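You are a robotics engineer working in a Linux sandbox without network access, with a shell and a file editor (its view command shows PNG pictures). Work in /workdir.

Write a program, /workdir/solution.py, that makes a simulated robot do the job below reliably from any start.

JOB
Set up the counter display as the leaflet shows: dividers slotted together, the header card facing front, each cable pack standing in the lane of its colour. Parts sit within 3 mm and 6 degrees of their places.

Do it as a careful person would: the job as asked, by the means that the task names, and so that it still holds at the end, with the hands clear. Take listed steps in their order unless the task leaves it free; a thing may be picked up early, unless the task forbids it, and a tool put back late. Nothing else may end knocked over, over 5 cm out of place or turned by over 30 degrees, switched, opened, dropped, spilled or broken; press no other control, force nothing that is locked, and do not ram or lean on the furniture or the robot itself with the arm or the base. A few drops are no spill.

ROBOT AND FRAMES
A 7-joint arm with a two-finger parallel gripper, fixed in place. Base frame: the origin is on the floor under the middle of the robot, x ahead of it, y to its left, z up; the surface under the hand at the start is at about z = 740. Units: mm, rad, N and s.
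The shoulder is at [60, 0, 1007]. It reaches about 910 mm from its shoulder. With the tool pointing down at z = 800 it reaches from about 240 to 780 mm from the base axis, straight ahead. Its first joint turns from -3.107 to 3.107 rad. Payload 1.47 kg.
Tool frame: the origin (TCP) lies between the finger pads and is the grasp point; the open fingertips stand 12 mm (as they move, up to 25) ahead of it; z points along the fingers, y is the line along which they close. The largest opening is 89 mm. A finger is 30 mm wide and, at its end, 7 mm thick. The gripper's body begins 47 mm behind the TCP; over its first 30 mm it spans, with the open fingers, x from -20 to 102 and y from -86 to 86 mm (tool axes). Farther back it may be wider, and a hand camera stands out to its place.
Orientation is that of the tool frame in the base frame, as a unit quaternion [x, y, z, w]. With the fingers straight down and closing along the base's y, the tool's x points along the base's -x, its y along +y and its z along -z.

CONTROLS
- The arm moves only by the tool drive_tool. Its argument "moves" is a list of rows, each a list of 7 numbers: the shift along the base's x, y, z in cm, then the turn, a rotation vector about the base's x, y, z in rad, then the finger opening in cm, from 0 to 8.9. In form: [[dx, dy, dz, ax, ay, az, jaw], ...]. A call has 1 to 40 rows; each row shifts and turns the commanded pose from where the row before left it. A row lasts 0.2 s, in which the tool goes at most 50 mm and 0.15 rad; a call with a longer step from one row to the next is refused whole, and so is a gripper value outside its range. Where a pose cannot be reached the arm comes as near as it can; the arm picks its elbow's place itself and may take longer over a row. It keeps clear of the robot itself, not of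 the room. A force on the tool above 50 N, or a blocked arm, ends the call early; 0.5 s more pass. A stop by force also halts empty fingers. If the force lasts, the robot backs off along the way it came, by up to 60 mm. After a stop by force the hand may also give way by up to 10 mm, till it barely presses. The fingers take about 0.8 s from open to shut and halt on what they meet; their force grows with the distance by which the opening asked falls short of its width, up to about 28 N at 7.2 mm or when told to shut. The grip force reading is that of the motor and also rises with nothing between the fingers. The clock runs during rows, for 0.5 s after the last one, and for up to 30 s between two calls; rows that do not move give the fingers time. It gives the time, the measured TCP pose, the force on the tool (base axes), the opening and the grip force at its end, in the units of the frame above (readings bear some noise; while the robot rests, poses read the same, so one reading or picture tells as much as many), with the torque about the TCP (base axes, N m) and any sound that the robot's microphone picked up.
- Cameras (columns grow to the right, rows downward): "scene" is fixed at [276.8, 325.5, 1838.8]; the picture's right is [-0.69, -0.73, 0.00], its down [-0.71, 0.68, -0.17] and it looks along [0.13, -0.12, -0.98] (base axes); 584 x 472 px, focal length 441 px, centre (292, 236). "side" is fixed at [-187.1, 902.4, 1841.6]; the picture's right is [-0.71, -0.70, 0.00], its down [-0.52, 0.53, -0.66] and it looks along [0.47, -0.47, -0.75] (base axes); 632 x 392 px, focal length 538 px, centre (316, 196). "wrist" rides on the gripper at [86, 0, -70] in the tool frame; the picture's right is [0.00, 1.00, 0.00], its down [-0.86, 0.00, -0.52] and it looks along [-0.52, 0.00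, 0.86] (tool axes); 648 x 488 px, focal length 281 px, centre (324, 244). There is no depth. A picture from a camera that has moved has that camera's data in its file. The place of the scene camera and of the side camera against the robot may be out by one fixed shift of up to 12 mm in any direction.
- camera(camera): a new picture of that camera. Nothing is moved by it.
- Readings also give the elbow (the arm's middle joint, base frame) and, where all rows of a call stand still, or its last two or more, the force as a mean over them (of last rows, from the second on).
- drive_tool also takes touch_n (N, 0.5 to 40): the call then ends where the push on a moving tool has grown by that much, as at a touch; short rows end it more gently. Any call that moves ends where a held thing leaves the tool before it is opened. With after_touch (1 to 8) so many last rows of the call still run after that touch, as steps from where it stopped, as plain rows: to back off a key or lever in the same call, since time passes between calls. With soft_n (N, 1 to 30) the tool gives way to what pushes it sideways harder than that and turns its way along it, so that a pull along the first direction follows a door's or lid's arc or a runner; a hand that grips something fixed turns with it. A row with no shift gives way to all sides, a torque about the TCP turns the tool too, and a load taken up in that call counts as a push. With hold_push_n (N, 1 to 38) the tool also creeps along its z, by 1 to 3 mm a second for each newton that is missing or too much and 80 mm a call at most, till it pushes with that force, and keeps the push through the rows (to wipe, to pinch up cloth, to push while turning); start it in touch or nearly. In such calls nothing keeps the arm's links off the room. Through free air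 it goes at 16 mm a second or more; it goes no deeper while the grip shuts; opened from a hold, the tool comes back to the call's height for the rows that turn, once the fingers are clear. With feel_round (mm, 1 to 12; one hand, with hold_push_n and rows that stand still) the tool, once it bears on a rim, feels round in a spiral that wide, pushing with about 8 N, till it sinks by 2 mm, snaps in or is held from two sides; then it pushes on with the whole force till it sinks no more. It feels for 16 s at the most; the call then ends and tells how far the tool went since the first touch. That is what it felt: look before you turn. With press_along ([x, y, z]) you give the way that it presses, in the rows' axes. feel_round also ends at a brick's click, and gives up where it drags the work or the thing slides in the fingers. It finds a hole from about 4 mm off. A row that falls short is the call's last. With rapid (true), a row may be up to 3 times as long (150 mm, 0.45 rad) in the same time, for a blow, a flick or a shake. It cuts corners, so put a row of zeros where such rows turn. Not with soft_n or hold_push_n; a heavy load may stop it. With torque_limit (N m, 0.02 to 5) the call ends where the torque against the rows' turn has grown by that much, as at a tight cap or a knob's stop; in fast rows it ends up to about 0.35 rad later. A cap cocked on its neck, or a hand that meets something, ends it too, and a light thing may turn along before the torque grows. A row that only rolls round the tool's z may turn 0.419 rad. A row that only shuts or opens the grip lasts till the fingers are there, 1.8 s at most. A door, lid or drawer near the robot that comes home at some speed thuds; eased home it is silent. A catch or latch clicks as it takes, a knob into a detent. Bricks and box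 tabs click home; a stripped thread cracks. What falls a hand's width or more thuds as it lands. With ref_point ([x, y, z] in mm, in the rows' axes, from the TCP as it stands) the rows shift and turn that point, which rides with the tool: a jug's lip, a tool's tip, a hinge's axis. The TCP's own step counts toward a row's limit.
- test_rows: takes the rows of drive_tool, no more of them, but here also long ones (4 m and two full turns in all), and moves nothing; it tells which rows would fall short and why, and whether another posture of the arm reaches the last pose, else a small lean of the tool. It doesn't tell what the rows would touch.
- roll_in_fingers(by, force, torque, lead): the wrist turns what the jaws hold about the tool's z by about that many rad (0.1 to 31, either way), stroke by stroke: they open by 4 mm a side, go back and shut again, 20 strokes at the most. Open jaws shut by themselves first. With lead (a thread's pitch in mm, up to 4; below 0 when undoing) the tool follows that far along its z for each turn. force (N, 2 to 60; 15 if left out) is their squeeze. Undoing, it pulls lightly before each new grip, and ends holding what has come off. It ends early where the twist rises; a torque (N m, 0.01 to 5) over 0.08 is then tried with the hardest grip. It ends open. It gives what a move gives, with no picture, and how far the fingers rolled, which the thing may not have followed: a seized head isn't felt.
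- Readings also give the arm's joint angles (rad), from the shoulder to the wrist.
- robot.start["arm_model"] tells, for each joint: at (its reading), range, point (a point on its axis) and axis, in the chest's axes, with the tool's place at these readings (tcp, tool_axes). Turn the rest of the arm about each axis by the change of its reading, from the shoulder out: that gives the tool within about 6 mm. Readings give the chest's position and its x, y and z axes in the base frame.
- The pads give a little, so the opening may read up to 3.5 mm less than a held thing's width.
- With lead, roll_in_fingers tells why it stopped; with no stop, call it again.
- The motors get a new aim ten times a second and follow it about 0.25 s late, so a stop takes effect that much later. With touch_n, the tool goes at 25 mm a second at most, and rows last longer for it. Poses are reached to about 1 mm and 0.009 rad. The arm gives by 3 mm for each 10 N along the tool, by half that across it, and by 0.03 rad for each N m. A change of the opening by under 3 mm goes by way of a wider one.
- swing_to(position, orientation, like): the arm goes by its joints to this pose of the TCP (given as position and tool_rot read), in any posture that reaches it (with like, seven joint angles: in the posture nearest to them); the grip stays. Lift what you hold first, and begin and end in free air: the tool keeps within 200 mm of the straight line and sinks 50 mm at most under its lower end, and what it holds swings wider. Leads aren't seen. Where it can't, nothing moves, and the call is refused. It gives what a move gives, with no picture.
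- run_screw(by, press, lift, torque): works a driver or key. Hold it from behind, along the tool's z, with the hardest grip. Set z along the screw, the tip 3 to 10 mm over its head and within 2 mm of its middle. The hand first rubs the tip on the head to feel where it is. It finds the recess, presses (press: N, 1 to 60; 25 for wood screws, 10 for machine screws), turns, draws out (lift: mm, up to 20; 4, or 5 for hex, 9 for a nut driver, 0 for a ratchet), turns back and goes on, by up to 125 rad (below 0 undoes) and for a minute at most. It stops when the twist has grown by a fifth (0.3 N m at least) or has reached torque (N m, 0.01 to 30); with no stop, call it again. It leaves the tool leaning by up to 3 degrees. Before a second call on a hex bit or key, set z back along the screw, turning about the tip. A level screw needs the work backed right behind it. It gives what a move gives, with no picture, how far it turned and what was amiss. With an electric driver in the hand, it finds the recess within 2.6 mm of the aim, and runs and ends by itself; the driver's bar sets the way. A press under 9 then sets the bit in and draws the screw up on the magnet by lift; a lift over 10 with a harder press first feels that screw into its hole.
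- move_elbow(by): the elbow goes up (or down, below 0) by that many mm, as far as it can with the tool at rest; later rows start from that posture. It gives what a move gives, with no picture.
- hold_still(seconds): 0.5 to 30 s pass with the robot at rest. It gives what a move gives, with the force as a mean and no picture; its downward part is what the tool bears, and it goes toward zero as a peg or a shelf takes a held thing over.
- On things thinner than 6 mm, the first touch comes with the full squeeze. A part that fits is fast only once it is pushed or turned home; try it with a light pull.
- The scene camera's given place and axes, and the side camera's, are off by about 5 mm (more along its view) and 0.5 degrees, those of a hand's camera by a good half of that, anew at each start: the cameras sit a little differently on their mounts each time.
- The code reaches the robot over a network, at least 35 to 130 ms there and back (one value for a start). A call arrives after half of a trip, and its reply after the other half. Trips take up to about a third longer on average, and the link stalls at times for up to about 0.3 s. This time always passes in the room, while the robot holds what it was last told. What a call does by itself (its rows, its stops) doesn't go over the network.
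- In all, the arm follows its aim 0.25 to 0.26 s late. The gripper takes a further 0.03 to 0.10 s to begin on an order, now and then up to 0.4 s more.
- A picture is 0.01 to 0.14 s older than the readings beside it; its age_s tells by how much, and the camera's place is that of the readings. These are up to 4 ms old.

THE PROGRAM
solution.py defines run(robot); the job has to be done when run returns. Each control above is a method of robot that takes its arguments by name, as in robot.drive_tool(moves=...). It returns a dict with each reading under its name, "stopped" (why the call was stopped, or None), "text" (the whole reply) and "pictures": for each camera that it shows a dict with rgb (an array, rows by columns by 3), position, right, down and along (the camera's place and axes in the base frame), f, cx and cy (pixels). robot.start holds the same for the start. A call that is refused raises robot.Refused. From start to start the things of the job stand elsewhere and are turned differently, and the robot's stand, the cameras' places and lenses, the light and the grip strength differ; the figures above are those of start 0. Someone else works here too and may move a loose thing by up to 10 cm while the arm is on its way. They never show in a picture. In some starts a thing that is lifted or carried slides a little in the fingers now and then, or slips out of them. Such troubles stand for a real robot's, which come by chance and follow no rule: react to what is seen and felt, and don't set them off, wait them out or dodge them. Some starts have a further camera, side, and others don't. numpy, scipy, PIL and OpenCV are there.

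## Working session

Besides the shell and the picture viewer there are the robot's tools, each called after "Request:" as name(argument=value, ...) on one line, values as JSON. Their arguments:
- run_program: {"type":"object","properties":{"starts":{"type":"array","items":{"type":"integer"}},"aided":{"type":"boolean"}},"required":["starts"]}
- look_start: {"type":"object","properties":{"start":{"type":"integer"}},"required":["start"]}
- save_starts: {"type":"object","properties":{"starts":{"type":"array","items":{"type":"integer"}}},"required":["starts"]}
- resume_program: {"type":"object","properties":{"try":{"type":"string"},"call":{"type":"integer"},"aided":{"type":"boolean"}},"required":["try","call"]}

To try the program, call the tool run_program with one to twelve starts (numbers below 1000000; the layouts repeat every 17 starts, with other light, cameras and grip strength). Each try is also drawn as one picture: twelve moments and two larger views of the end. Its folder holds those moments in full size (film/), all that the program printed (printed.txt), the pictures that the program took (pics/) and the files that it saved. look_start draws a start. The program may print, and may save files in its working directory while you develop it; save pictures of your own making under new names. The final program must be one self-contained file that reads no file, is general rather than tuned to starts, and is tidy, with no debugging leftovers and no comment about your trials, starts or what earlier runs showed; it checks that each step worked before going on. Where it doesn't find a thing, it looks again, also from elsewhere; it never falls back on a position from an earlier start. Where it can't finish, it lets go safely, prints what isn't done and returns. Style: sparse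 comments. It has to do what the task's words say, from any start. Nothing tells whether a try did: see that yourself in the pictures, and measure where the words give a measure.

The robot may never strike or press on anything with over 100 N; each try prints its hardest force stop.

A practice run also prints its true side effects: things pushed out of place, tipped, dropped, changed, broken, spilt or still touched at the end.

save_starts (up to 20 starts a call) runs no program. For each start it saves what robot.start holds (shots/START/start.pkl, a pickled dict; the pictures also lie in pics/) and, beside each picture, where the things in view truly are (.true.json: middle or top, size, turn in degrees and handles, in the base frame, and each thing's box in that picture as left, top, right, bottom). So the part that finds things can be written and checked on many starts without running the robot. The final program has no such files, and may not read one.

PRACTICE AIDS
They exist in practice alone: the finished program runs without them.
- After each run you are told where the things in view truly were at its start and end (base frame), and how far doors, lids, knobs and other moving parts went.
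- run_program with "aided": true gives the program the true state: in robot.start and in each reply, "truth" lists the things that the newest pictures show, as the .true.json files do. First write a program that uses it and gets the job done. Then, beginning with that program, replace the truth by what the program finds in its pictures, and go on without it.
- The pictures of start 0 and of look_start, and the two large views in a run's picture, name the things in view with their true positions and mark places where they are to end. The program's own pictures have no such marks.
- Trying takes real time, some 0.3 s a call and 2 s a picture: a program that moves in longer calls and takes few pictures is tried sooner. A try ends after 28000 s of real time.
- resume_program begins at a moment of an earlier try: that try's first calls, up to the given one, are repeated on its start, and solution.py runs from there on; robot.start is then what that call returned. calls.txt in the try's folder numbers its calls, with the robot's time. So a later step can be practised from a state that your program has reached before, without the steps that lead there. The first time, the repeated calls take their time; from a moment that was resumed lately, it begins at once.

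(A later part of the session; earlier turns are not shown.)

```bash
cd /workdir; cat dev/p5_plan.py
```

```text
# Planning: which part to take, how to hold it and which way round to set it down.

@dataclass(eq=False)
class Place:
    """Where a part is to go: in the frame of a base or, with none, on the table. Those of the leaflet have a name."""
    kind: Kind
    paint: str
    base: Thing
    seat: np.ndarray
    name: str = ""
    turns: tuple = (0.0, np.pi)
    cost: float = 0.0
    part: Thing = None

    def pose(self, turn=0.0):
        return (self.base.pose @ self.seat if self.base else self.seat) @ upright(0, 0, 0, turn)

    def holds(self, part):
        """Whether a part sits here within the job's limits, with a margin."""
        errors = [twist(inv(self.pose(turn) @ self.kind.pivot) @ part.pose @ self.kind.pivot) for turn in self.turns]
        margin = 0.97 if part.handled > 2 else 0.8 if self.kind is PACK else 0.86
        return self.takes(part) and any(max(np.linalg.norm(e[:3]) / 3, np.linalg.norm(e[3:]) / rad(6)) < margin
                                        for e in errors)

    def takes(self, part):
        return (part.kind, part.paint) == (self.kind, self.paint)


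@dataclass(eq=False)
class Grip:
    """A way to hold a part: the tool's pose in its frame, its width there and the openings to come and leave with."""
    tool: np.ndarray
    width: float
    jaws: tuple
    cost: float
    by_edges: bool = False


@dataclass(eq=False)
class Plan:
    place: Place
    part: Thing
    grip: Grip
    turn: float = 0.0
    early: float = 0.0

    @property
    def final(self):
        return bool(self.place.name)

    @property
    def pick(self):
        return self.part.pose @ self.grip.tool

    @property
    def goal(self):
        return self.place.pose(self.turn)

    @property
    def drop(self):
        return shifted(self.goal @ self.grip.tool, self.early * UP)

    @property
    def stations(self):
        """Where the hand is low down after the pick: all along a drag, else only at the end."""
        return [between(self.drop, self.pick, share) for share in np.arange(0, 1, 1 if self.grip.width else 0.125)]

    @property
    def way_in(self):
        return way_out(self.pick, self.part.pose)


def plate_grip(kind, tilt):
    """Tool pose on a plate's top edge, with the pads' hold above its middle so that it hangs level."""
    depth = {LONG: 23, SHORT: 19, CARD: 30}[kind]
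    T = hand((0, 0, 0), 0, tilt)
    if kind is not CARD:
        depth = min(depth * np.cos(tilt) ** 0.5, 28 - 15 * abs(np.sin(tilt)))
    touching = apply(T, grid(range(-14, 15, 2), [0], range(-35, 0, 2)))
    off = touching[touching[:, 2] < depth, 0].mean()
    return shifted(T, (-off, 0, kind.size[2] - depth)) @ frame((0, 0, -tip_ahead(3)))


def both_ways(grips):
    return grips + [replace(grip, tool=HALF_TURN @ grip.tool) for grip in grips]


def top_grips(kind):
    """Grips from above, with which a part goes into the stand: a pack by its tab, a plate by its faces."""
    if kind is PACK:
        back = frame((0, 0, -tip_ahead(40)))
        return both_ways([
            Grip(hand((0, 0, max(level, 82 + 15 * abs(np.sin(tilt)))), -np.pi / 2, tilt) @ back,
                 40, (jaw, 46), 12 * abs(tilt - rad(-11)) + cost)
            for tilt in rad([-11, 0, -20, 12, 24]) for level, jaw, cost in ((0, 52, 0), (0, 46, 2), (95, 46, 8))])
    best = rad(20 if kind is LONG else 10)
    return both_ways([Grip(plate_grip(kind, tilt), 3, (16, 10), 10 * abs(tilt - best))
                      for tilt in rad(np.arange(10, 66, 5))])


def any_grips(kind):
    """Grips from all sides, to move a part that has fallen or stands badly."""
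    if kind is PACK:
        return [Grip(hand((0, 0, height), heading, tilt) @ frame((0, 0, depth - tip_ahead(width))),
                     width, (width + room, width + 10), (10 - depth) / 3 + (14 - room) / 3 + abs(height - 50) / 8)
                for heading, width in zip(rad([0, 90, 180, 270]), (30, 48, 30, 48))
                for tilt in rad(range(-165, 181, 15))
                for height, depth, room in grid((50, 70, 28, 8), (10, 2, -5), (14, 7))]
    length, _, height = kind.size
    grips = []
    for quarter, (along, across) in enumerate([(length, height), (height, length)] * 2):
        edge = kind.pivot @ frame(turn=(0, quarter * np.pi / 2, 0)) @ frame((0, 0, across / 2 - height))
        grips += [Grip(edge @ shifted(plate_grip(kind, tilt), (off, 0, 0)), 3, (16, 10), abs(off) / 15 + 2 * abs(tilt))
                  for tilt in rad(range(-60, 61, 15)) for off in np.linspace(-1, 1, 5) * (along / 2 - 14)]
    if kind is not CARD:
        grips += [Grip(frame((off, 0, height / 2), (np.pi / 2, 0, 0)) @ upright(0, 0, 1.5 - tip_ahead(height), roll),
                       height, (height + 7, height + 8), 3 + abs(off) / 15, True)
                  for roll in (0, np.pi) for off in np.linspace(-1, 1, 9) * (length / 2 - 12)]
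    if kind is SHORT:
        grips += [Grip(hand((0, 0, level), np.pi / 2, tilt) @ frame((0, 0, depth - tip_ahead(length))),
                       length, (OPEN, OPEN), 5 - depth / 10)
                  for level, tilt, depth in grid((16, 38), rad(range(-165, 181, 15)), (10, 4))]
    return both_ways(grips)


def presses(part):
    """The shut fingertips on the middle of a lying part, to drag it."""
    grips = []
    for heading, tilt in grid(rad(range(0, 360, 45)), rad([0, 20, 40])):
        tool = hand(part.middle + 60 * UP, heading, tilt) @ frame((0, 0, -tip_ahead(0)))
        fall = min(first_hit(part.kind.boxes, part.pose, tip, -UP)
                   for tip in apply(tool, grid((-15, 0, 15), (-7, 7), [tip_ahead(0)])))
        if fall < np.inf:
            grips.append(Grip(inv(part.pose) @ shifted(tool, -fall * UP), 0, (0, 0), 5 * tilt))
    return grips


def release_height(place, grip):
    """A short divider is let go early, before the fingers meet the long one."""
    if place.kind is not SHORT or not place.name:
        return 0.0
    points = apply(grip.tool, edge_points(finger_boxes(3)[:1], 1.0)[0])
    return max(SHORT.size[2] + 2 - points[np.abs(points[:, 0]) < 3.5, 2].min(initial=np.inf), 0)


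def awkwardness(tool, way):
    """A cost for poses near the end of the arm's reach or leaning away from it; inf if beyond."""
    reach = max(stretch(shifted(tool, shift)) for shift in (0, way, 60 * UP))
    if reach > 641 or tool[2, 2] > 0.1 or np.linalg.norm(apply(tool, (0, 0, -247)) - SHOULDER) < 225:
        return np.inf
    lean = max(-tool[:3, 2] @ outward(tool), 0)
    roll = abs(wrap(azimuth(tool[:3, 3]) - heading_of(tool)))
    return max(reach - 615, 0) / 12 + cramp(tool) / 15 + 6 * lean + 0.3 * roll + 4 * max(tool[2, 2] + 0.7, 0)


def crowding(tool, way, opening, things):
    """A cost for small gaps between the hand and its surroundings on its way from a pose; inf if it hits."""
    boxes = hand_boxes(opening)
    outer = apply(tool, np.vstack([*map(corners, boxes)]))
    rooms = [outer[:, 2].min() - TABLE]
    steps = [way * share for share in (0, 0.25, 0.55)] + [way + up * UP for up in (0, 25, 60, 100, 150)]
    for thing in things:
        if rooms[-1] < -1:
            break
        local = apply(inv(tool), np.vstack([thing.hull - step for step in steps]))
        local = local[(np.abs(local[:, :2]) < 125).all(1) & (local[:, 2] < 45)]
        if len(local):
            rooms.append(min(gap(boxes, np.eye(4), local), thing.gap(outer)))
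    return np.inf if min(rooms) < -1 else 0.15 * (np.maximum(8 - np.array(rooms), 0) ** 2).sum()


def pinches(tool, opening, things):
    """Whether the fingers would shut on one of these things."""
    return any(gap(finger_boxes(opening), tool, thing.hull) < -1.5 for thing in things)


def choose(places, parts, grips, things, chain, failed, suits=lambda part, place, turn: True):
    """The best way to bring one of the parts to one of the places, or None; it shuns tool poses that failed."""
    def unease(tool, pose):
        errors = [twist(inv(pose) @ tool) / (12, 12, 12, 0.3, 0.3, 0.3) for pose in failed]
        failures = sum(np.exp(-error @ error) for error in errors)
        return awkwardness(tool, way_out(tool, pose)) + (6 * failures if failures < 1.3 else np.inf)

    picks = []
    for part, grip in itertools.product(parts, grips):
        tool = part.pose @ grip.tool
        cost = grip.cost + unease(tool, part.pose)
        if cost < np.inf and grip.width not in part.barred:
            picks.append((cost + crowding(tool, way_out(tool, part.pose), grip.jaws[0], things), part, grip))
    best, least = None, np.inf
    for first, part, grip in sorted(picks, key=lambda pick: pick[0]):
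        if first >= least:
            break
        others, strain = [thing for thing in things if thing is not part], None
        if pinches(part.pose @ grip.tool, grip.width, others):
            continue
        plans = [Plan(place, part, grip, turn, release_height(place, grip))
                 for place in places if place.takes(part) and first + place.cost < least for turn in place.turns]
        costs = [first + plan.place.cost + unease(plan.drop, plan.goal) for plan in plans]
        for cost, plan in sorted(zip(costs, plans), key=lambda option: option[0]):
            if cost + (strain or 0) < least:
                after = others + [replace(part, pose=plan.goal)]
                cost += max(crowding(tool, way_out(tool, plan.goal), grip.jaws[1], after) for tool in plan.stations)
                cost += np.inf if pinches(plan.drop, grip.width, others) else 0
            if cost + (strain or 0) < least:
                strain = chain.strain(plan.pick, plan.way_in, things) if strain is None else strain
                cost += strain + chain.strain(plan.drop, way_out(plan.drop, plan.goal), others)
                if cost < least and suits(part, plan.place, plan.turn):
                    best, least = plan, cost
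    return best


def perches(part, things, table):
    """Lists of places to set a part down for a new grip, each nearer to upright than the next; last, to drag it to."""
    kind, others = part.kind, [thing for thing in things if thing is not part and thing.kind is not LABEL]

    def laid(*turn):
        T = frame(turn=turn) @ inv(kind.pivot)
        return shifted(T, -kind.lowest(T) * UP)

    def free(base, seats, **options):
        places = [Place(kind, part.paint, base, seat, **options) for seat in seats]
        for place in places:
            pose = place.pose()
            room = min(thing.gap(apply(pose, kind.hull)) for thing in others if thing is not base)
            distances = np.linalg.norm(pose[:3, 3] - part.middle) + radius(pose[:3, 3])
            place.cost = np.inf if room < 4 else 30 / room + distances / 100 + 3 * bool(base and base.kind is STAND)
        return [place for place in places if place.cost < np.inf]

    def on_table(attitudes, yaws):
        spots, size = [], max(kind.size) / 2
        for spot in sorted(table_points(table, 8, size + 25), key=lambda spot: np.linalg.norm(spot - part.middle)):
            if (330 < radius(spot) < 660 and len(spots) < 16
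                    and all(np.linalg.norm(spot - other) > 70 for other in spots)
                    and min(thing.gap(spot[None]) for thing in others) > size + 10):
                spots.append(spot)
        return free(None, [upright(*spot, azimuth(spot) + yaw) @ T
                           for spot, yaw, T in itertools.product(spots, yaws, attitudes)])

    def in_grooves(attitudes):
        places = []
        for base, T in itertools.product([thing for thing in others if thing.kind in GROOVES], attitudes):
            end = max(base.kind.size[0] / 2 - 8 - apply(T, kind.hull)[:, 0].max(), 0)
            places += free(base, [shifted(T, (x, y, FLOOR - base.kind.foot))
                                  for x, y in grid(np.unique(np.linspace(-end, end, 5)), GROOVES[base.kind])])
        return places

    def along_table():
        inland, seats = table_points(table, 4, 50), []
        least = min(min(thing.gap(part.hull) for thing in others), 4) - 1
        for angle in rad(range(0, 360, 20)):
            for length in range(10, 250, 10):
                shift = length * np.array([np.cos(angle), np.sin(angle), 0])
                if min(thing.gap(part.hull + shift) for thing in others) < least:
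                    break
                if length % 60 == 0 and np.linalg.norm((inland - part.middle - shift)[:, :2], axis=1).min() < 10:
                    seats.append(kind.levelled(shifted(part.pose, shift), 0))
        return free(None, seats, turns=(0.0,))

    flat, on_side = upright(0, 0, 0, -np.pi / 2) @ laid(np.pi / 2, 0, 0), laid(0, -np.pi / 2, 0)
    if kind is PACK:
        lists = [on_table([np.eye(4)], rad(range(0, 180, 30))), on_table([flat, on_side], rad([-45, 0, 45]))]
    else:
        lists = [in_grooves([np.eye(4)]), in_grooves([on_side, HALF_TURN @ on_side]),
                 on_table([flat] * (kind is not CARD), rad([-45, 0, 45, 90]))]
    return lists + [along_table() if part.lying else []]


def detour(part, homes, things, table, chain, failed):
    """A plan that takes a part to a perch; if possible, to one from which it can go on to a better one or home."""
    *lists, drags = perches(part, things, table)
    grips = any_grips(part.kind)
    ladder = [(homes, top_grips(part.kind)), *((places, grips) for places in lists), (drags, presses(part))]

    @cache
    def leads_on(part, place, turn):
        moved = replace(part, pose=place.pose(turn), barred=())
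        after = [moved if thing is part else thing for thing in things]
        better = itertools.takewhile(lambda rung: place not in rung[0], ladder)
        return any(choose(places, [moved], grips, after, chain, failed) for places, grips in better)

    for test in ([leads_on], []):
        for places, grips in ladder[1:]:
            if places and (plan := choose(places, [part], grips, things, chain, failed, *test)):
                return plan
    return None


def steps(stand, lanes):
    """The leaflet's steps, each a list of places."""
    def place(name, kind, paint, x, y, yaw=0.0, **options):
        return Place(kind, paint, stand, upright(x, y, FLOOR, yaw), name, **options)

    return [[place("long divider", LONG, "white", 0, MIDLINE)],
            [place(f"short divider at {x} mm", SHORT, "white", x, MIDLINE, np.pi / 2) for x in CROSSINGS],
            [place("header card", CARD, "green", 0, CARD_SLOT, turns=(0.0,))],
            *([place(f"{colour} pack, {row} row", PACK, colour, x, y) for x, colour in zip(LANES, lanes)]
              for row, y in zip(("back", "front"), ROWS))]
```

```bash
cd /workdir; cat dev/p6_job.py
```

```text
# The job.

NEEDED = [(RACK, "wood", 1), (LONG, "white", 1), (SHORT, "white", 3), (CARD, "green", 1),
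          *((PACK, colour, 2) for colour in COLOURS)]
SWEEPS = [(540, 90, range(-50, 101, 25)), (370, -90, range(85, -66, -25)),
          (440, 90, range(-62, 100, 25)), (620, -90, range(88, -63, -25))]
PATIENCE, TRIES = 12, 14
LOOKOUT, ALL_ROUND = 965.0, rad([-135, -45, 45, 135])
HOVER, ENTERED = 72.0, 32.0
FEELERS = [(0, 0), (0, 0), (0, 0), (1.2, 0), (-1.2, 0), (0, 1.2), (0, -1.2), (2.2, 0), (-2.2, 0), (0, 0)]


class Job:
    def __init__(self, robot):
        self.robot, self.arm = robot, Arm(robot)
        self.lens = Lens(robot.start["pictures"]["wrist"], self.arm.pose)
        self.stand = self.table = self.plan = self.hold = self.spot = None
        self.things, self.lost, self.steps, self.failed = [], [], [], []

    @property
    def places(self):
        return [place for step in self.steps for place in step]

    @property
    def loose(self):
        placed = [place.part for place in self.places]
        return [thing for thing in self.things if thing.kind in PARTS and thing not in placed]

    def assign(self, place, part):
        self.stand.riders = [rider for rider in self.stand.riders if rider is not place.part] + [part] * bool(part)
        place.part = part

    # Looking

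    def look(self):
        picture = self.robot.camera(camera="wrist")["pictures"]["wrist"]
        return View(picture, self.arm.pose, self.arm.opening, self.lens)

    def look_from(self, pose):
        while crowding(within_reach(pose), UP, OPEN, self.things) > 1:
            pose = shifted(pose, 30 * UP)
        self.arm.jaw = OPEN
        self.arm.go(within_reach(pose))
        return self.look()

    def tour(self, poses):
        """Views from those of some poses that the arm gets to."""
        views = []
        for pose in poses:
            with suppress(Trouble):
                views.append(self.look_from(pose))
        return views or [self.look()]

    def sweep(self, r, turn, angles):
        return self.tour(self.lens.aimed(polar(r, a, TABLE), a + rad(turn), rad(25), 460) for a in rad(angles))

    def look_around(self, target, headings, height=LOOKOUT):
        distance = (height - self.lens.aimed(target, 0, 0, 1)[2, 3]) / self.lens.mount[2, 2]
        rolls = np.clip(np.sort(wrap(azimuth(target) - headings)), -2.8, 2.8)
        return self.tour(self.lens.aimed(target, azimuth(target) - roll, 0, distance) for roll in rolls)

    def take_stock(self):
        """Sweeps the table till the stand and all parts are found."""
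        views = []
        for sweep in SWEEPS:
            views += self.sweep(*sweep)
            if not self.stand:
                self.lens.set_balance(views)
                self.find_stand(views)
            if self.stand and sweep is not SWEEPS[0] and self.find_parts(views):
                break
        if not self.stand:
            raise Trouble("the stand was not found")
        self.table = bare_table(views, self.things)
        self.things += leaflets(self.table, self.things)
        for part in list(self.lost):
            self.find_again(part, views)

    def find_stand(self, views):
        """The stand is the dark box with four coloured labels; it also serves to calibrate the camera."""
        for _, box in search(views, STAND, "dark", []):
            close = self.look_around(box.middle, box.front + rad([0, 90, 180, 270])) if radius(box.middle) > 280 else []
            for pose in (box.pose, box.pose @ HALF_TURN) if close else ():
                stand = replace(box, pose=pose)
                calibrate(self.lens, close, stand)
                lanes, clearness = read_labels(close, stand.pose)
                if clearness > 0.15:
                    stand.riders = [Thing(LABEL, c, stand.pose @ frame((x, FRONT, 0))) for x, c in zip(LANES, lanes)]
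                    calibrate(self.lens, close + views, stand)
                    self.stand, self.things, self.steps = stand, [stand, *stand.riders], steps(stand, lanes)
                    return
                self.lens.mount = self.lens.given

    def find_parts(self, views):
        """Finds the parts that stand upright; tells whether that is all of them."""
        self.things, self.lost = [self.stand, *self.stand.riders], []
        for kind, paint, count in NEEDED:
            found = [thing for score, thing in search(views, kind, paint, self.things) if score > 0.13][:count]
            for rack, part in itertools.product(self.things, found):
                if (rack.kind, kind) == (RACK, LONG):
                    # A groove looks much like the rack's edge; the divider shows which is which.
                    rack.pose = rack.pose @ frame((0, wrap(apply(inv(rack.pose), part.middle)[1], 50), 0))
            self.things += found + [Thing(HOLDER, "wood", card.pose) for card in found if kind is CARD]
            self.lost += [Thing(kind, paint, self.stand.pose) for _ in range(count - len(found)) if kind in PARTS]
        return not self.lost

    def follow_stand(self, views, things=None):
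        """Keeps up with small shifts of the stand; tells whether it is still seen there."""
        pose, share = fit(views, self.stand, things or self.things, ON_TABLE)
        if share > 0.45:
            self.stand.move(pose)
        return share > 0.45

    def find_stand_again(self):
        def fitted(start):
            stand.move(start)
            stand.move(fit(views, stand, self.things, ON_TABLE, (14, 8))[0])
            return fit(views, stand, self.things, ON_TABLE, (4, 2))

        stand, old = self.stand, self.stand.pose
        views = self.look_around(stand.middle, azimuth(stand.middle) + ALL_ROUND, CRUISE)
        for sweep in SWEEPS:
            starts = [old] + [pose for _, pose in peaks(footprints(views, STAND, "any"), STAND, [], 8)]
            pose, share = max(map(fitted, starts + [pose @ HALF_TURN for pose in starts]), key=lambda result: result[1])
            stand.move(pose if share > 0.45 else old)
            if share > 0.45:
                return
            views += self.sweep(*sweep)
        raise Trouble("the stand was not found again")

    def find_again(self, part, views):
        """Finds a part that has fallen or been moved: in these views or in sweeps, then from close by."""
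        covered = any(not other.standing and other.gap(part.hull) < 10 for other in self.loose)
        for sweep in SWEEPS:
            pose, score = locate(views, part, self.things, self.table)
            if score > 0.2:
                seen = replace(part, pose=pose)
                height = max(seen.hull[:, 2].max() + 60, LOOKOUT)
                close = self.look_around(seen.middle, azimuth(seen.middle) + ALL_ROUND, height)
                pose, score = locate(close, seen, self.things, self.table, 50)
            if score > 0.4 or covered:
                part.pose = pose if score > 0.4 else part.pose
                self.lost.remove(part)
                self.things.append(part)
                return
            views = views + self.sweep(*sweep)
        raise Trouble(f"the {part} was not found again")

    def lose(self, part):
        self.things.remove(part)
        self.lost.append(part)

    def review(self, spot):
        """Looks round a spot and finds again whatever is no longer where it was."""
        views = self.look_around(spot * (1, 1, 0) + TABLE * UP, azimuth(spot) + ALL_ROUND, CRUISE - 40)
        near = [thing for thing in (self.stand, *self.loose) if np.linalg.norm((thing.middle - spot)[:2]) < 220]
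        doubt = self.stand in near and not self.follow_stand(views)
        for part in list(self.lost):
            self.find_again(part, views)
        if doubt and not self.follow_stand(views):
            self.find_stand_again()
        for part in self.loose:
            if part in near:
                pose, share = measure(views, part, self.things)
                if share > 0.45:
                    part.pose = pose
                else:
                    self.lose(part)
                    self.find_again(part, views)

    # Handling

    def approach(self, plan):
        """Measures a standing part from close by."""
        part = plan.part
        side = -part.pose[:3, 1]
        if part.kind is not CARD and side @ outward(part.pose) > 0:
            side = -side
        aside = {PACK: 0, CARD: 60}.get(part.kind, 40)
        view = self.look_from(shifted(plan.pick, 80 * UP + aside * side))
        pose, share = measure([view], part, self.things)
        if share > 0.5:
            part.pose = pose
        else:
            part.doubt()

    def reach(self, plan):
        """Feels its way down to where the hand begins its way in to a part."""
        self.arm.jaw = plan.grip.jaws[0]
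        self.arm.go(shifted(plan.pick, plan.way_in), step=5, touch_n=6)
        self.arm.trim(shifted(plan.pick, plan.way_in), [(0, 0, 25)], 0.8)

    def grasp(self, plan):
        arm, part, grip = self.arm, plan.part, plan.grip
        if part.standing and plan.final:
            self.approach(plan)
            arm.grip(grip.jaws[0])
            arm.glide(shifted(plan.pick, 1.6 * plan.way_in), shifted(plan.pick, plan.way_in), step=12)
        else:
            self.reach(plan)
        stop = plan.pick @ frame((0, 0, -7 * grip.by_edges))
        if went := arm.line(stop, step=5 if part.standing else 2.5, touch_n=4):
            arm.trim(stop, [(0, 0, 25)], 0.8)
            if grip.by_edges:
                arm.line(arm.aim @ frame((0, 0, 12)), step=0.6, touch_n=3)
            arm.grip(max(grip.width - 12, 0))
        if not (went and max(0.5 * grip.width, grip.width - 5) < arm.opening < grip.width + 2):
            arm.grip(grip.jaws[0])
            arm.line(shifted(plan.pick, plan.way_in), step=5, touch_n=8)
            raise Trouble(f"the {part} was not gripped" if went else f"the hand met something near the {part}")
        # The pads square the part up and centre it; in their plane it stays as it was.
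        off = twist(inv(arm.pose) @ plan.pick) * (1, 0, 1, 0, 1, 0)
        self.plan, self.hold = plan, frame(off[:3], off[3:]) @ inv(grip.tool)

    def see_hold(self, view, slack, slides, least=0.0):
        """Measures how the part sits in the fingers; a level shift of its foot by under `least` is passed over."""
        part = replace(self.plan.part, pose=self.arm.pose @ self.hold)
        others = [thing for thing in self.things if thing is not self.plan.part]
        pose, share = fit_from([view], part, others, slack, [shifted(part.pose, -slide * UP) for slide in slides])
        if share > (0.6 if least else 0.3) and np.linalg.norm((pose - part.pose)[:2, 3]) > least:
            self.hold = inv(self.arm.pose) @ pose

    def carry(self, goal):
        """Takes the held part above a tool pose, no higher than it needs to clear what is in the way."""
        arm, part = self.arm, self.plan.part
        arm.glide(shifted(arm.aim, 30 * UP), step=8)
        if self.plan.grip.by_edges:
            self.see_hold(self.look(), (2, 3, 0.5, 0.005, 0.005, 0.04), (0, -3, 3))
        points = np.vstack([apply(self.hold, part.kind.hull), *map(corners, hand_boxes(arm.opening))])

        def raised(T):
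            return within_reach(shifted(T, (level - apply(T, points)[:, 2].min()) * UP))

        for level in TABLE + np.array([80, 130, 205, 285]):
            first, hops = raised(arm.aim), arm.hops(raised(goal), 0.3, raised)
            route = [first] + [pose for pose, _ in hops]
            swept = np.vstack([apply(between(a, b, share), points)
                               for a, b in zip(route, route[1:]) for share in (0, 0.25, 0.5, 0.75, 1)])
            if min(thing.gap(swept) for thing in self.things if thing is not part) > 18:
                break
        arm.glide(way_up(arm.aim, first[2, 3])[0], first, step=16)
        arm.swing(hops)

    def take_aim(self, plan):
        """Sees how the part hangs and where the stand is; gives the tool pose that seats the part."""
        if plan.final:
            view = self.look()
            if plan.part.kind is PACK:
                self.see_hold(view, (0.7, 2, 4, 0.05, 0.01, 0.03), (0, 5, 10, 15), 6.5)
            part = replace(plan.part, pose=self.arm.pose @ self.hold)
            others = [thing for thing in self.things if thing is not plan.part] + [part]
            if part.kind in (LONG, SHORT):
                # A held divider lies in the tool's middle plane, so any offset seen is the camera's.
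                pose, share = fit([view], part, others, (0, 0.5, 0, 0, 0, 0), (4, 2, 2))
                if share > 0.5:
                    self.lens.mount = shifted(self.lens.mount, (part.pose - pose)[:3, 3] @ self.arm.pose[:3, :3])
            if not self.follow_stand([view], others):
                self.stand.doubt()
        return plan.goal @ inv(self.hold)

    def set_down(self, plan):
        arm, kind, base = self.arm, plan.part.kind, plan.place.base
        half = kind.size[0] / 2
        stride, force, torque = (20, 3, 1) if kind is PACK else (2.5, 4, 0.2)
        ahead = -45 * self.stand.pose[:3, 1] * (kind is PACK and plan.final)
        self.carry(shifted(plan.goal @ inv(self.hold), ahead))
        goal = self.take_aim(plan)
        arm.glide(way_up(goal, arm.aim[2, 3])[0], shifted(goal, HOVER * UP), step=16)
        # It counts as down when it is lower than anything that it can catch on; it may have slid in the fingers.
        down = max(plan.early + 2.5, 15 if kind is SHORT or base and base.kind is RACK else 28)
        along = 0.0
        for across, turn in FEELERS:
            goal = self.take_aim(plan) @ self.hold @ upright(along, across, 0, turn / half) @ inv(self.hold)
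            arm.trim(shifted(goal, HOVER * UP), apply(self.hold, [(-half, 0, 0), (half, 0, 0)]), 0.5)
            if entered := arm.feel_down(shifted(goal, ENTERED * UP), stride, force, torque):
                arm.line(shifted(arm.aim, ((plan.early or -6) - ENTERED) * UP), step=1.2, touch_n=5)
            if base and base is not self.stand and (arm.pose - goal)[2, 3] > down:
                arm.feel_round()
            if (arm.pose - goal)[2, 3] < down or entered and kind is CARD:
                if kind is PACK and plan.final:
                    arm.reseat(goal, apply(self.hold @ kind.pivot, [(0, 0, 0)]))
                plan.part.pose = plan.goal
                return self.release()
            along += 0.8 * np.clip(arm.torque @ (goal @ self.hold)[:3, 1] / 0.15, -1, 1) * plan.final
            arm.glide(shifted(arm.aim, (HOVER - (arm.pose - goal)[2, 3]) * UP), step=8)
        raise Trouble(f"the {plan.part} does not go in")

    def release(self):
        arm, jaw, self.plan = self.arm, self.plan.grip.jaws[1], None
        arm.grip(jaw)
        arm.glide(shifted(arm.aim, way_out(arm.aim, arm.aim @ self.hold)), step=8)
        arm.rise()

    def drag(self, plan):
        arm, part = self.arm, plan.part
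        self.reach(plan)
        arm.line(shifted(plan.pick, 8 * UP), step=5, touch_n=3)
        arm.line(shifted(arm.aim, -16 * UP), step=1.5, touch_n=3)
        arm.press_along(((plan.goal @ part.kind.pivot)[:3, 3] - part.middle) * (1, 1, 0))
        part.pose = plan.goal
        arm.rise()

    def move(self, plan):
        """Carries out a plan, and keeps in mind where and with which grip it fails."""
        part = plan.part
        part.handled += 1
        try:
            if plan.grip.width:
                self.grasp(plan)
                self.set_down(plan)
            else:
                self.drag(plan)
        except Trouble as why:
            self.spot = self.arm.pose[:3, 3]
            if not isinstance(why, Slip):
                self.failed.append(plan.drop if self.plan else plan.pick)
                if not (self.plan or part.standing):
                    part.barred += (plan.grip.width,)
            raise
        for thing in self.things:
            thing.barred, thing.doubted = (), False

    def set_aside(self, part):
        """Moves a part to where it can be gripped better; tells whether there was a way."""
        homes = [place for place in self.places if not place.part]
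        plan = detour(part, homes, self.things, self.table, self.arm.chain, self.failed)
        if plan:
            self.move(plan)
            self.review(part.middle)
        return bool(plan)

    def bring(self, places):
        """One move toward filling these places; parts that lie astray on the stand go first."""
        for place, part in itertools.product(places, self.loose):
            if place.holds(part):
                return self.assign(place, part)
        loose = [part for part in self.loose if part.handled < PATIENCE]
        astray = [part for part in loose
                  if (np.abs(apply(inv(self.stand.pose), part.hull)[:, :2]) < (122, 48)).all(1).any()]
        wanted = [part for part in loose if any(place.takes(part) for place in places)]
        near = [part for part in loose if part.handled < 2 and part not in wanted
                and any(part.gap(other.hull) < 40 for other in wanted)]

        def unblocked(part, place, turn):
            column = np.vstack([apply(shifted(place.pose(), up * UP), part.kind.hull) for up in range(0, 60, 6)])
            return all(other.gap(column) > 0 for other in astray if other is not part)

        for parts in (astray, wanted, near):
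            plan = choose(places, [part for part in parts if part in wanted], top_grips(places[0].kind),
                          self.things, self.arm.chain, self.failed, unblocked)
            if plan:
                self.move(plan)
                return self.assign(plan.place, plan.part)
            if any(self.set_aside(part) for part in parts):
                return
        self.failed.clear()
        for part in wanted:
            self.spot, part.barred = part.middle, ()
        raise Trouble(f"there is no way to bring the {places[0].name}")

    def inspect(self, places):
        """Looks at the parts in these places and reopens those that are off."""
        self.spot, dividers = self.stand.middle, places[0].paint == "white"
        headings = self.stand.front + rad([-40, 140 if dividers else 40])
        views = self.look_around(self.stand.middle + 35 * UP, headings, LOOKOUT + 15)
        if not self.follow_stand(views):
            raise Trouble("the stand is not where it was")
        for place in places:
            part = place.part
            slack = (2, 2, 0, 0.03 * (part.kind is CARD), 0, 0.03)
            pose, share = fit(views, part, self.things, slack)
            if share < 0.5:
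                starts = [shifted(part.pose, high * UP) for high in (5, 15, 25, 35)]
                raised, better = fit_from(views, part, self.things, (2, 2, 3, 0.03, 0.03, 0.03), starts)
                pose, share = (raised, better) if better > share + 0.15 else (pose, share)
            part.pose = righted(views, part, pose)
            if share < 0.25 or not place.holds(part):
                self.assign(place, None)
            if share < 0.25:
                self.lose(part)
        if self.lost:
            raise Trouble(f"the {self.lost[0]} is not in its place")

    def withdraw(self):
        """Puts back what the hand holds and lifts it clear."""
        arm = self.arm
        with suppress(Trouble):
            if self.plan and arm.holding():
                part = self.plan.part
                rest = next((t for t in self.things if t.kind in GROOVES and t.gap(part.hull) < -5), None)
                origin = Place(part.kind, part.paint, rest, inv(rest.pose) @ part.pose if rest else part.pose)
                self.set_down(Plan(origin, part, self.plan.grip))
        with suppress(Trouble):
            if self.plan and arm.holding():
                arm.line(shifted(arm.aim, (TABLE - arm.aim[2, 3]) * UP), step=4, touch_n=4)
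        if self.plan:
            part, held = self.plan.part, arm.pose @ self.hold
            if held[:3, 0] @ part.pose[:3, 0] < 0.8:
                part.pose = held
            self.lose(part)
            self.release()
        arm.rise()

    def fill(self, steps):
        """Does the last of these steps, and what has come undone of the others."""
        dividers = steps[-1][0].paint == "white"
        shown = [place for step in steps for place in step if (place.paint == "white") == dividers]
        self.spot, troubled = self.stand.middle, False
        for _ in range(TRIES):
            try:
                if troubled:
                    self.withdraw()
                    self.review(self.spot)
                troubled = False
                for step in steps:
                    while empty := [place for place in step if not place.part]:
                        self.bring(empty)
                self.inspect(shown)
                if all(place.part for place in shown):
                    return
            except Trouble as why:
                print(f"Trying again: {why}.")
                troubled = True
        raise Trouble("a step would not work")


def run(robot):
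    job = Job(robot)
    try:
        job.take_stock()
        for count in range(len(job.steps)):
            job.fill(job.steps[:count + 1])
    except Trouble as why:
        print(f"Stopped: {why}.")
        with suppress(Trouble):
            job.withdraw()
    undone = [place.name for place in job.places if not place.part] if job.steps else ["everything"]
    print(f"Not done: {'; '.join(undone)}." if undone else "The display is set up.")
```

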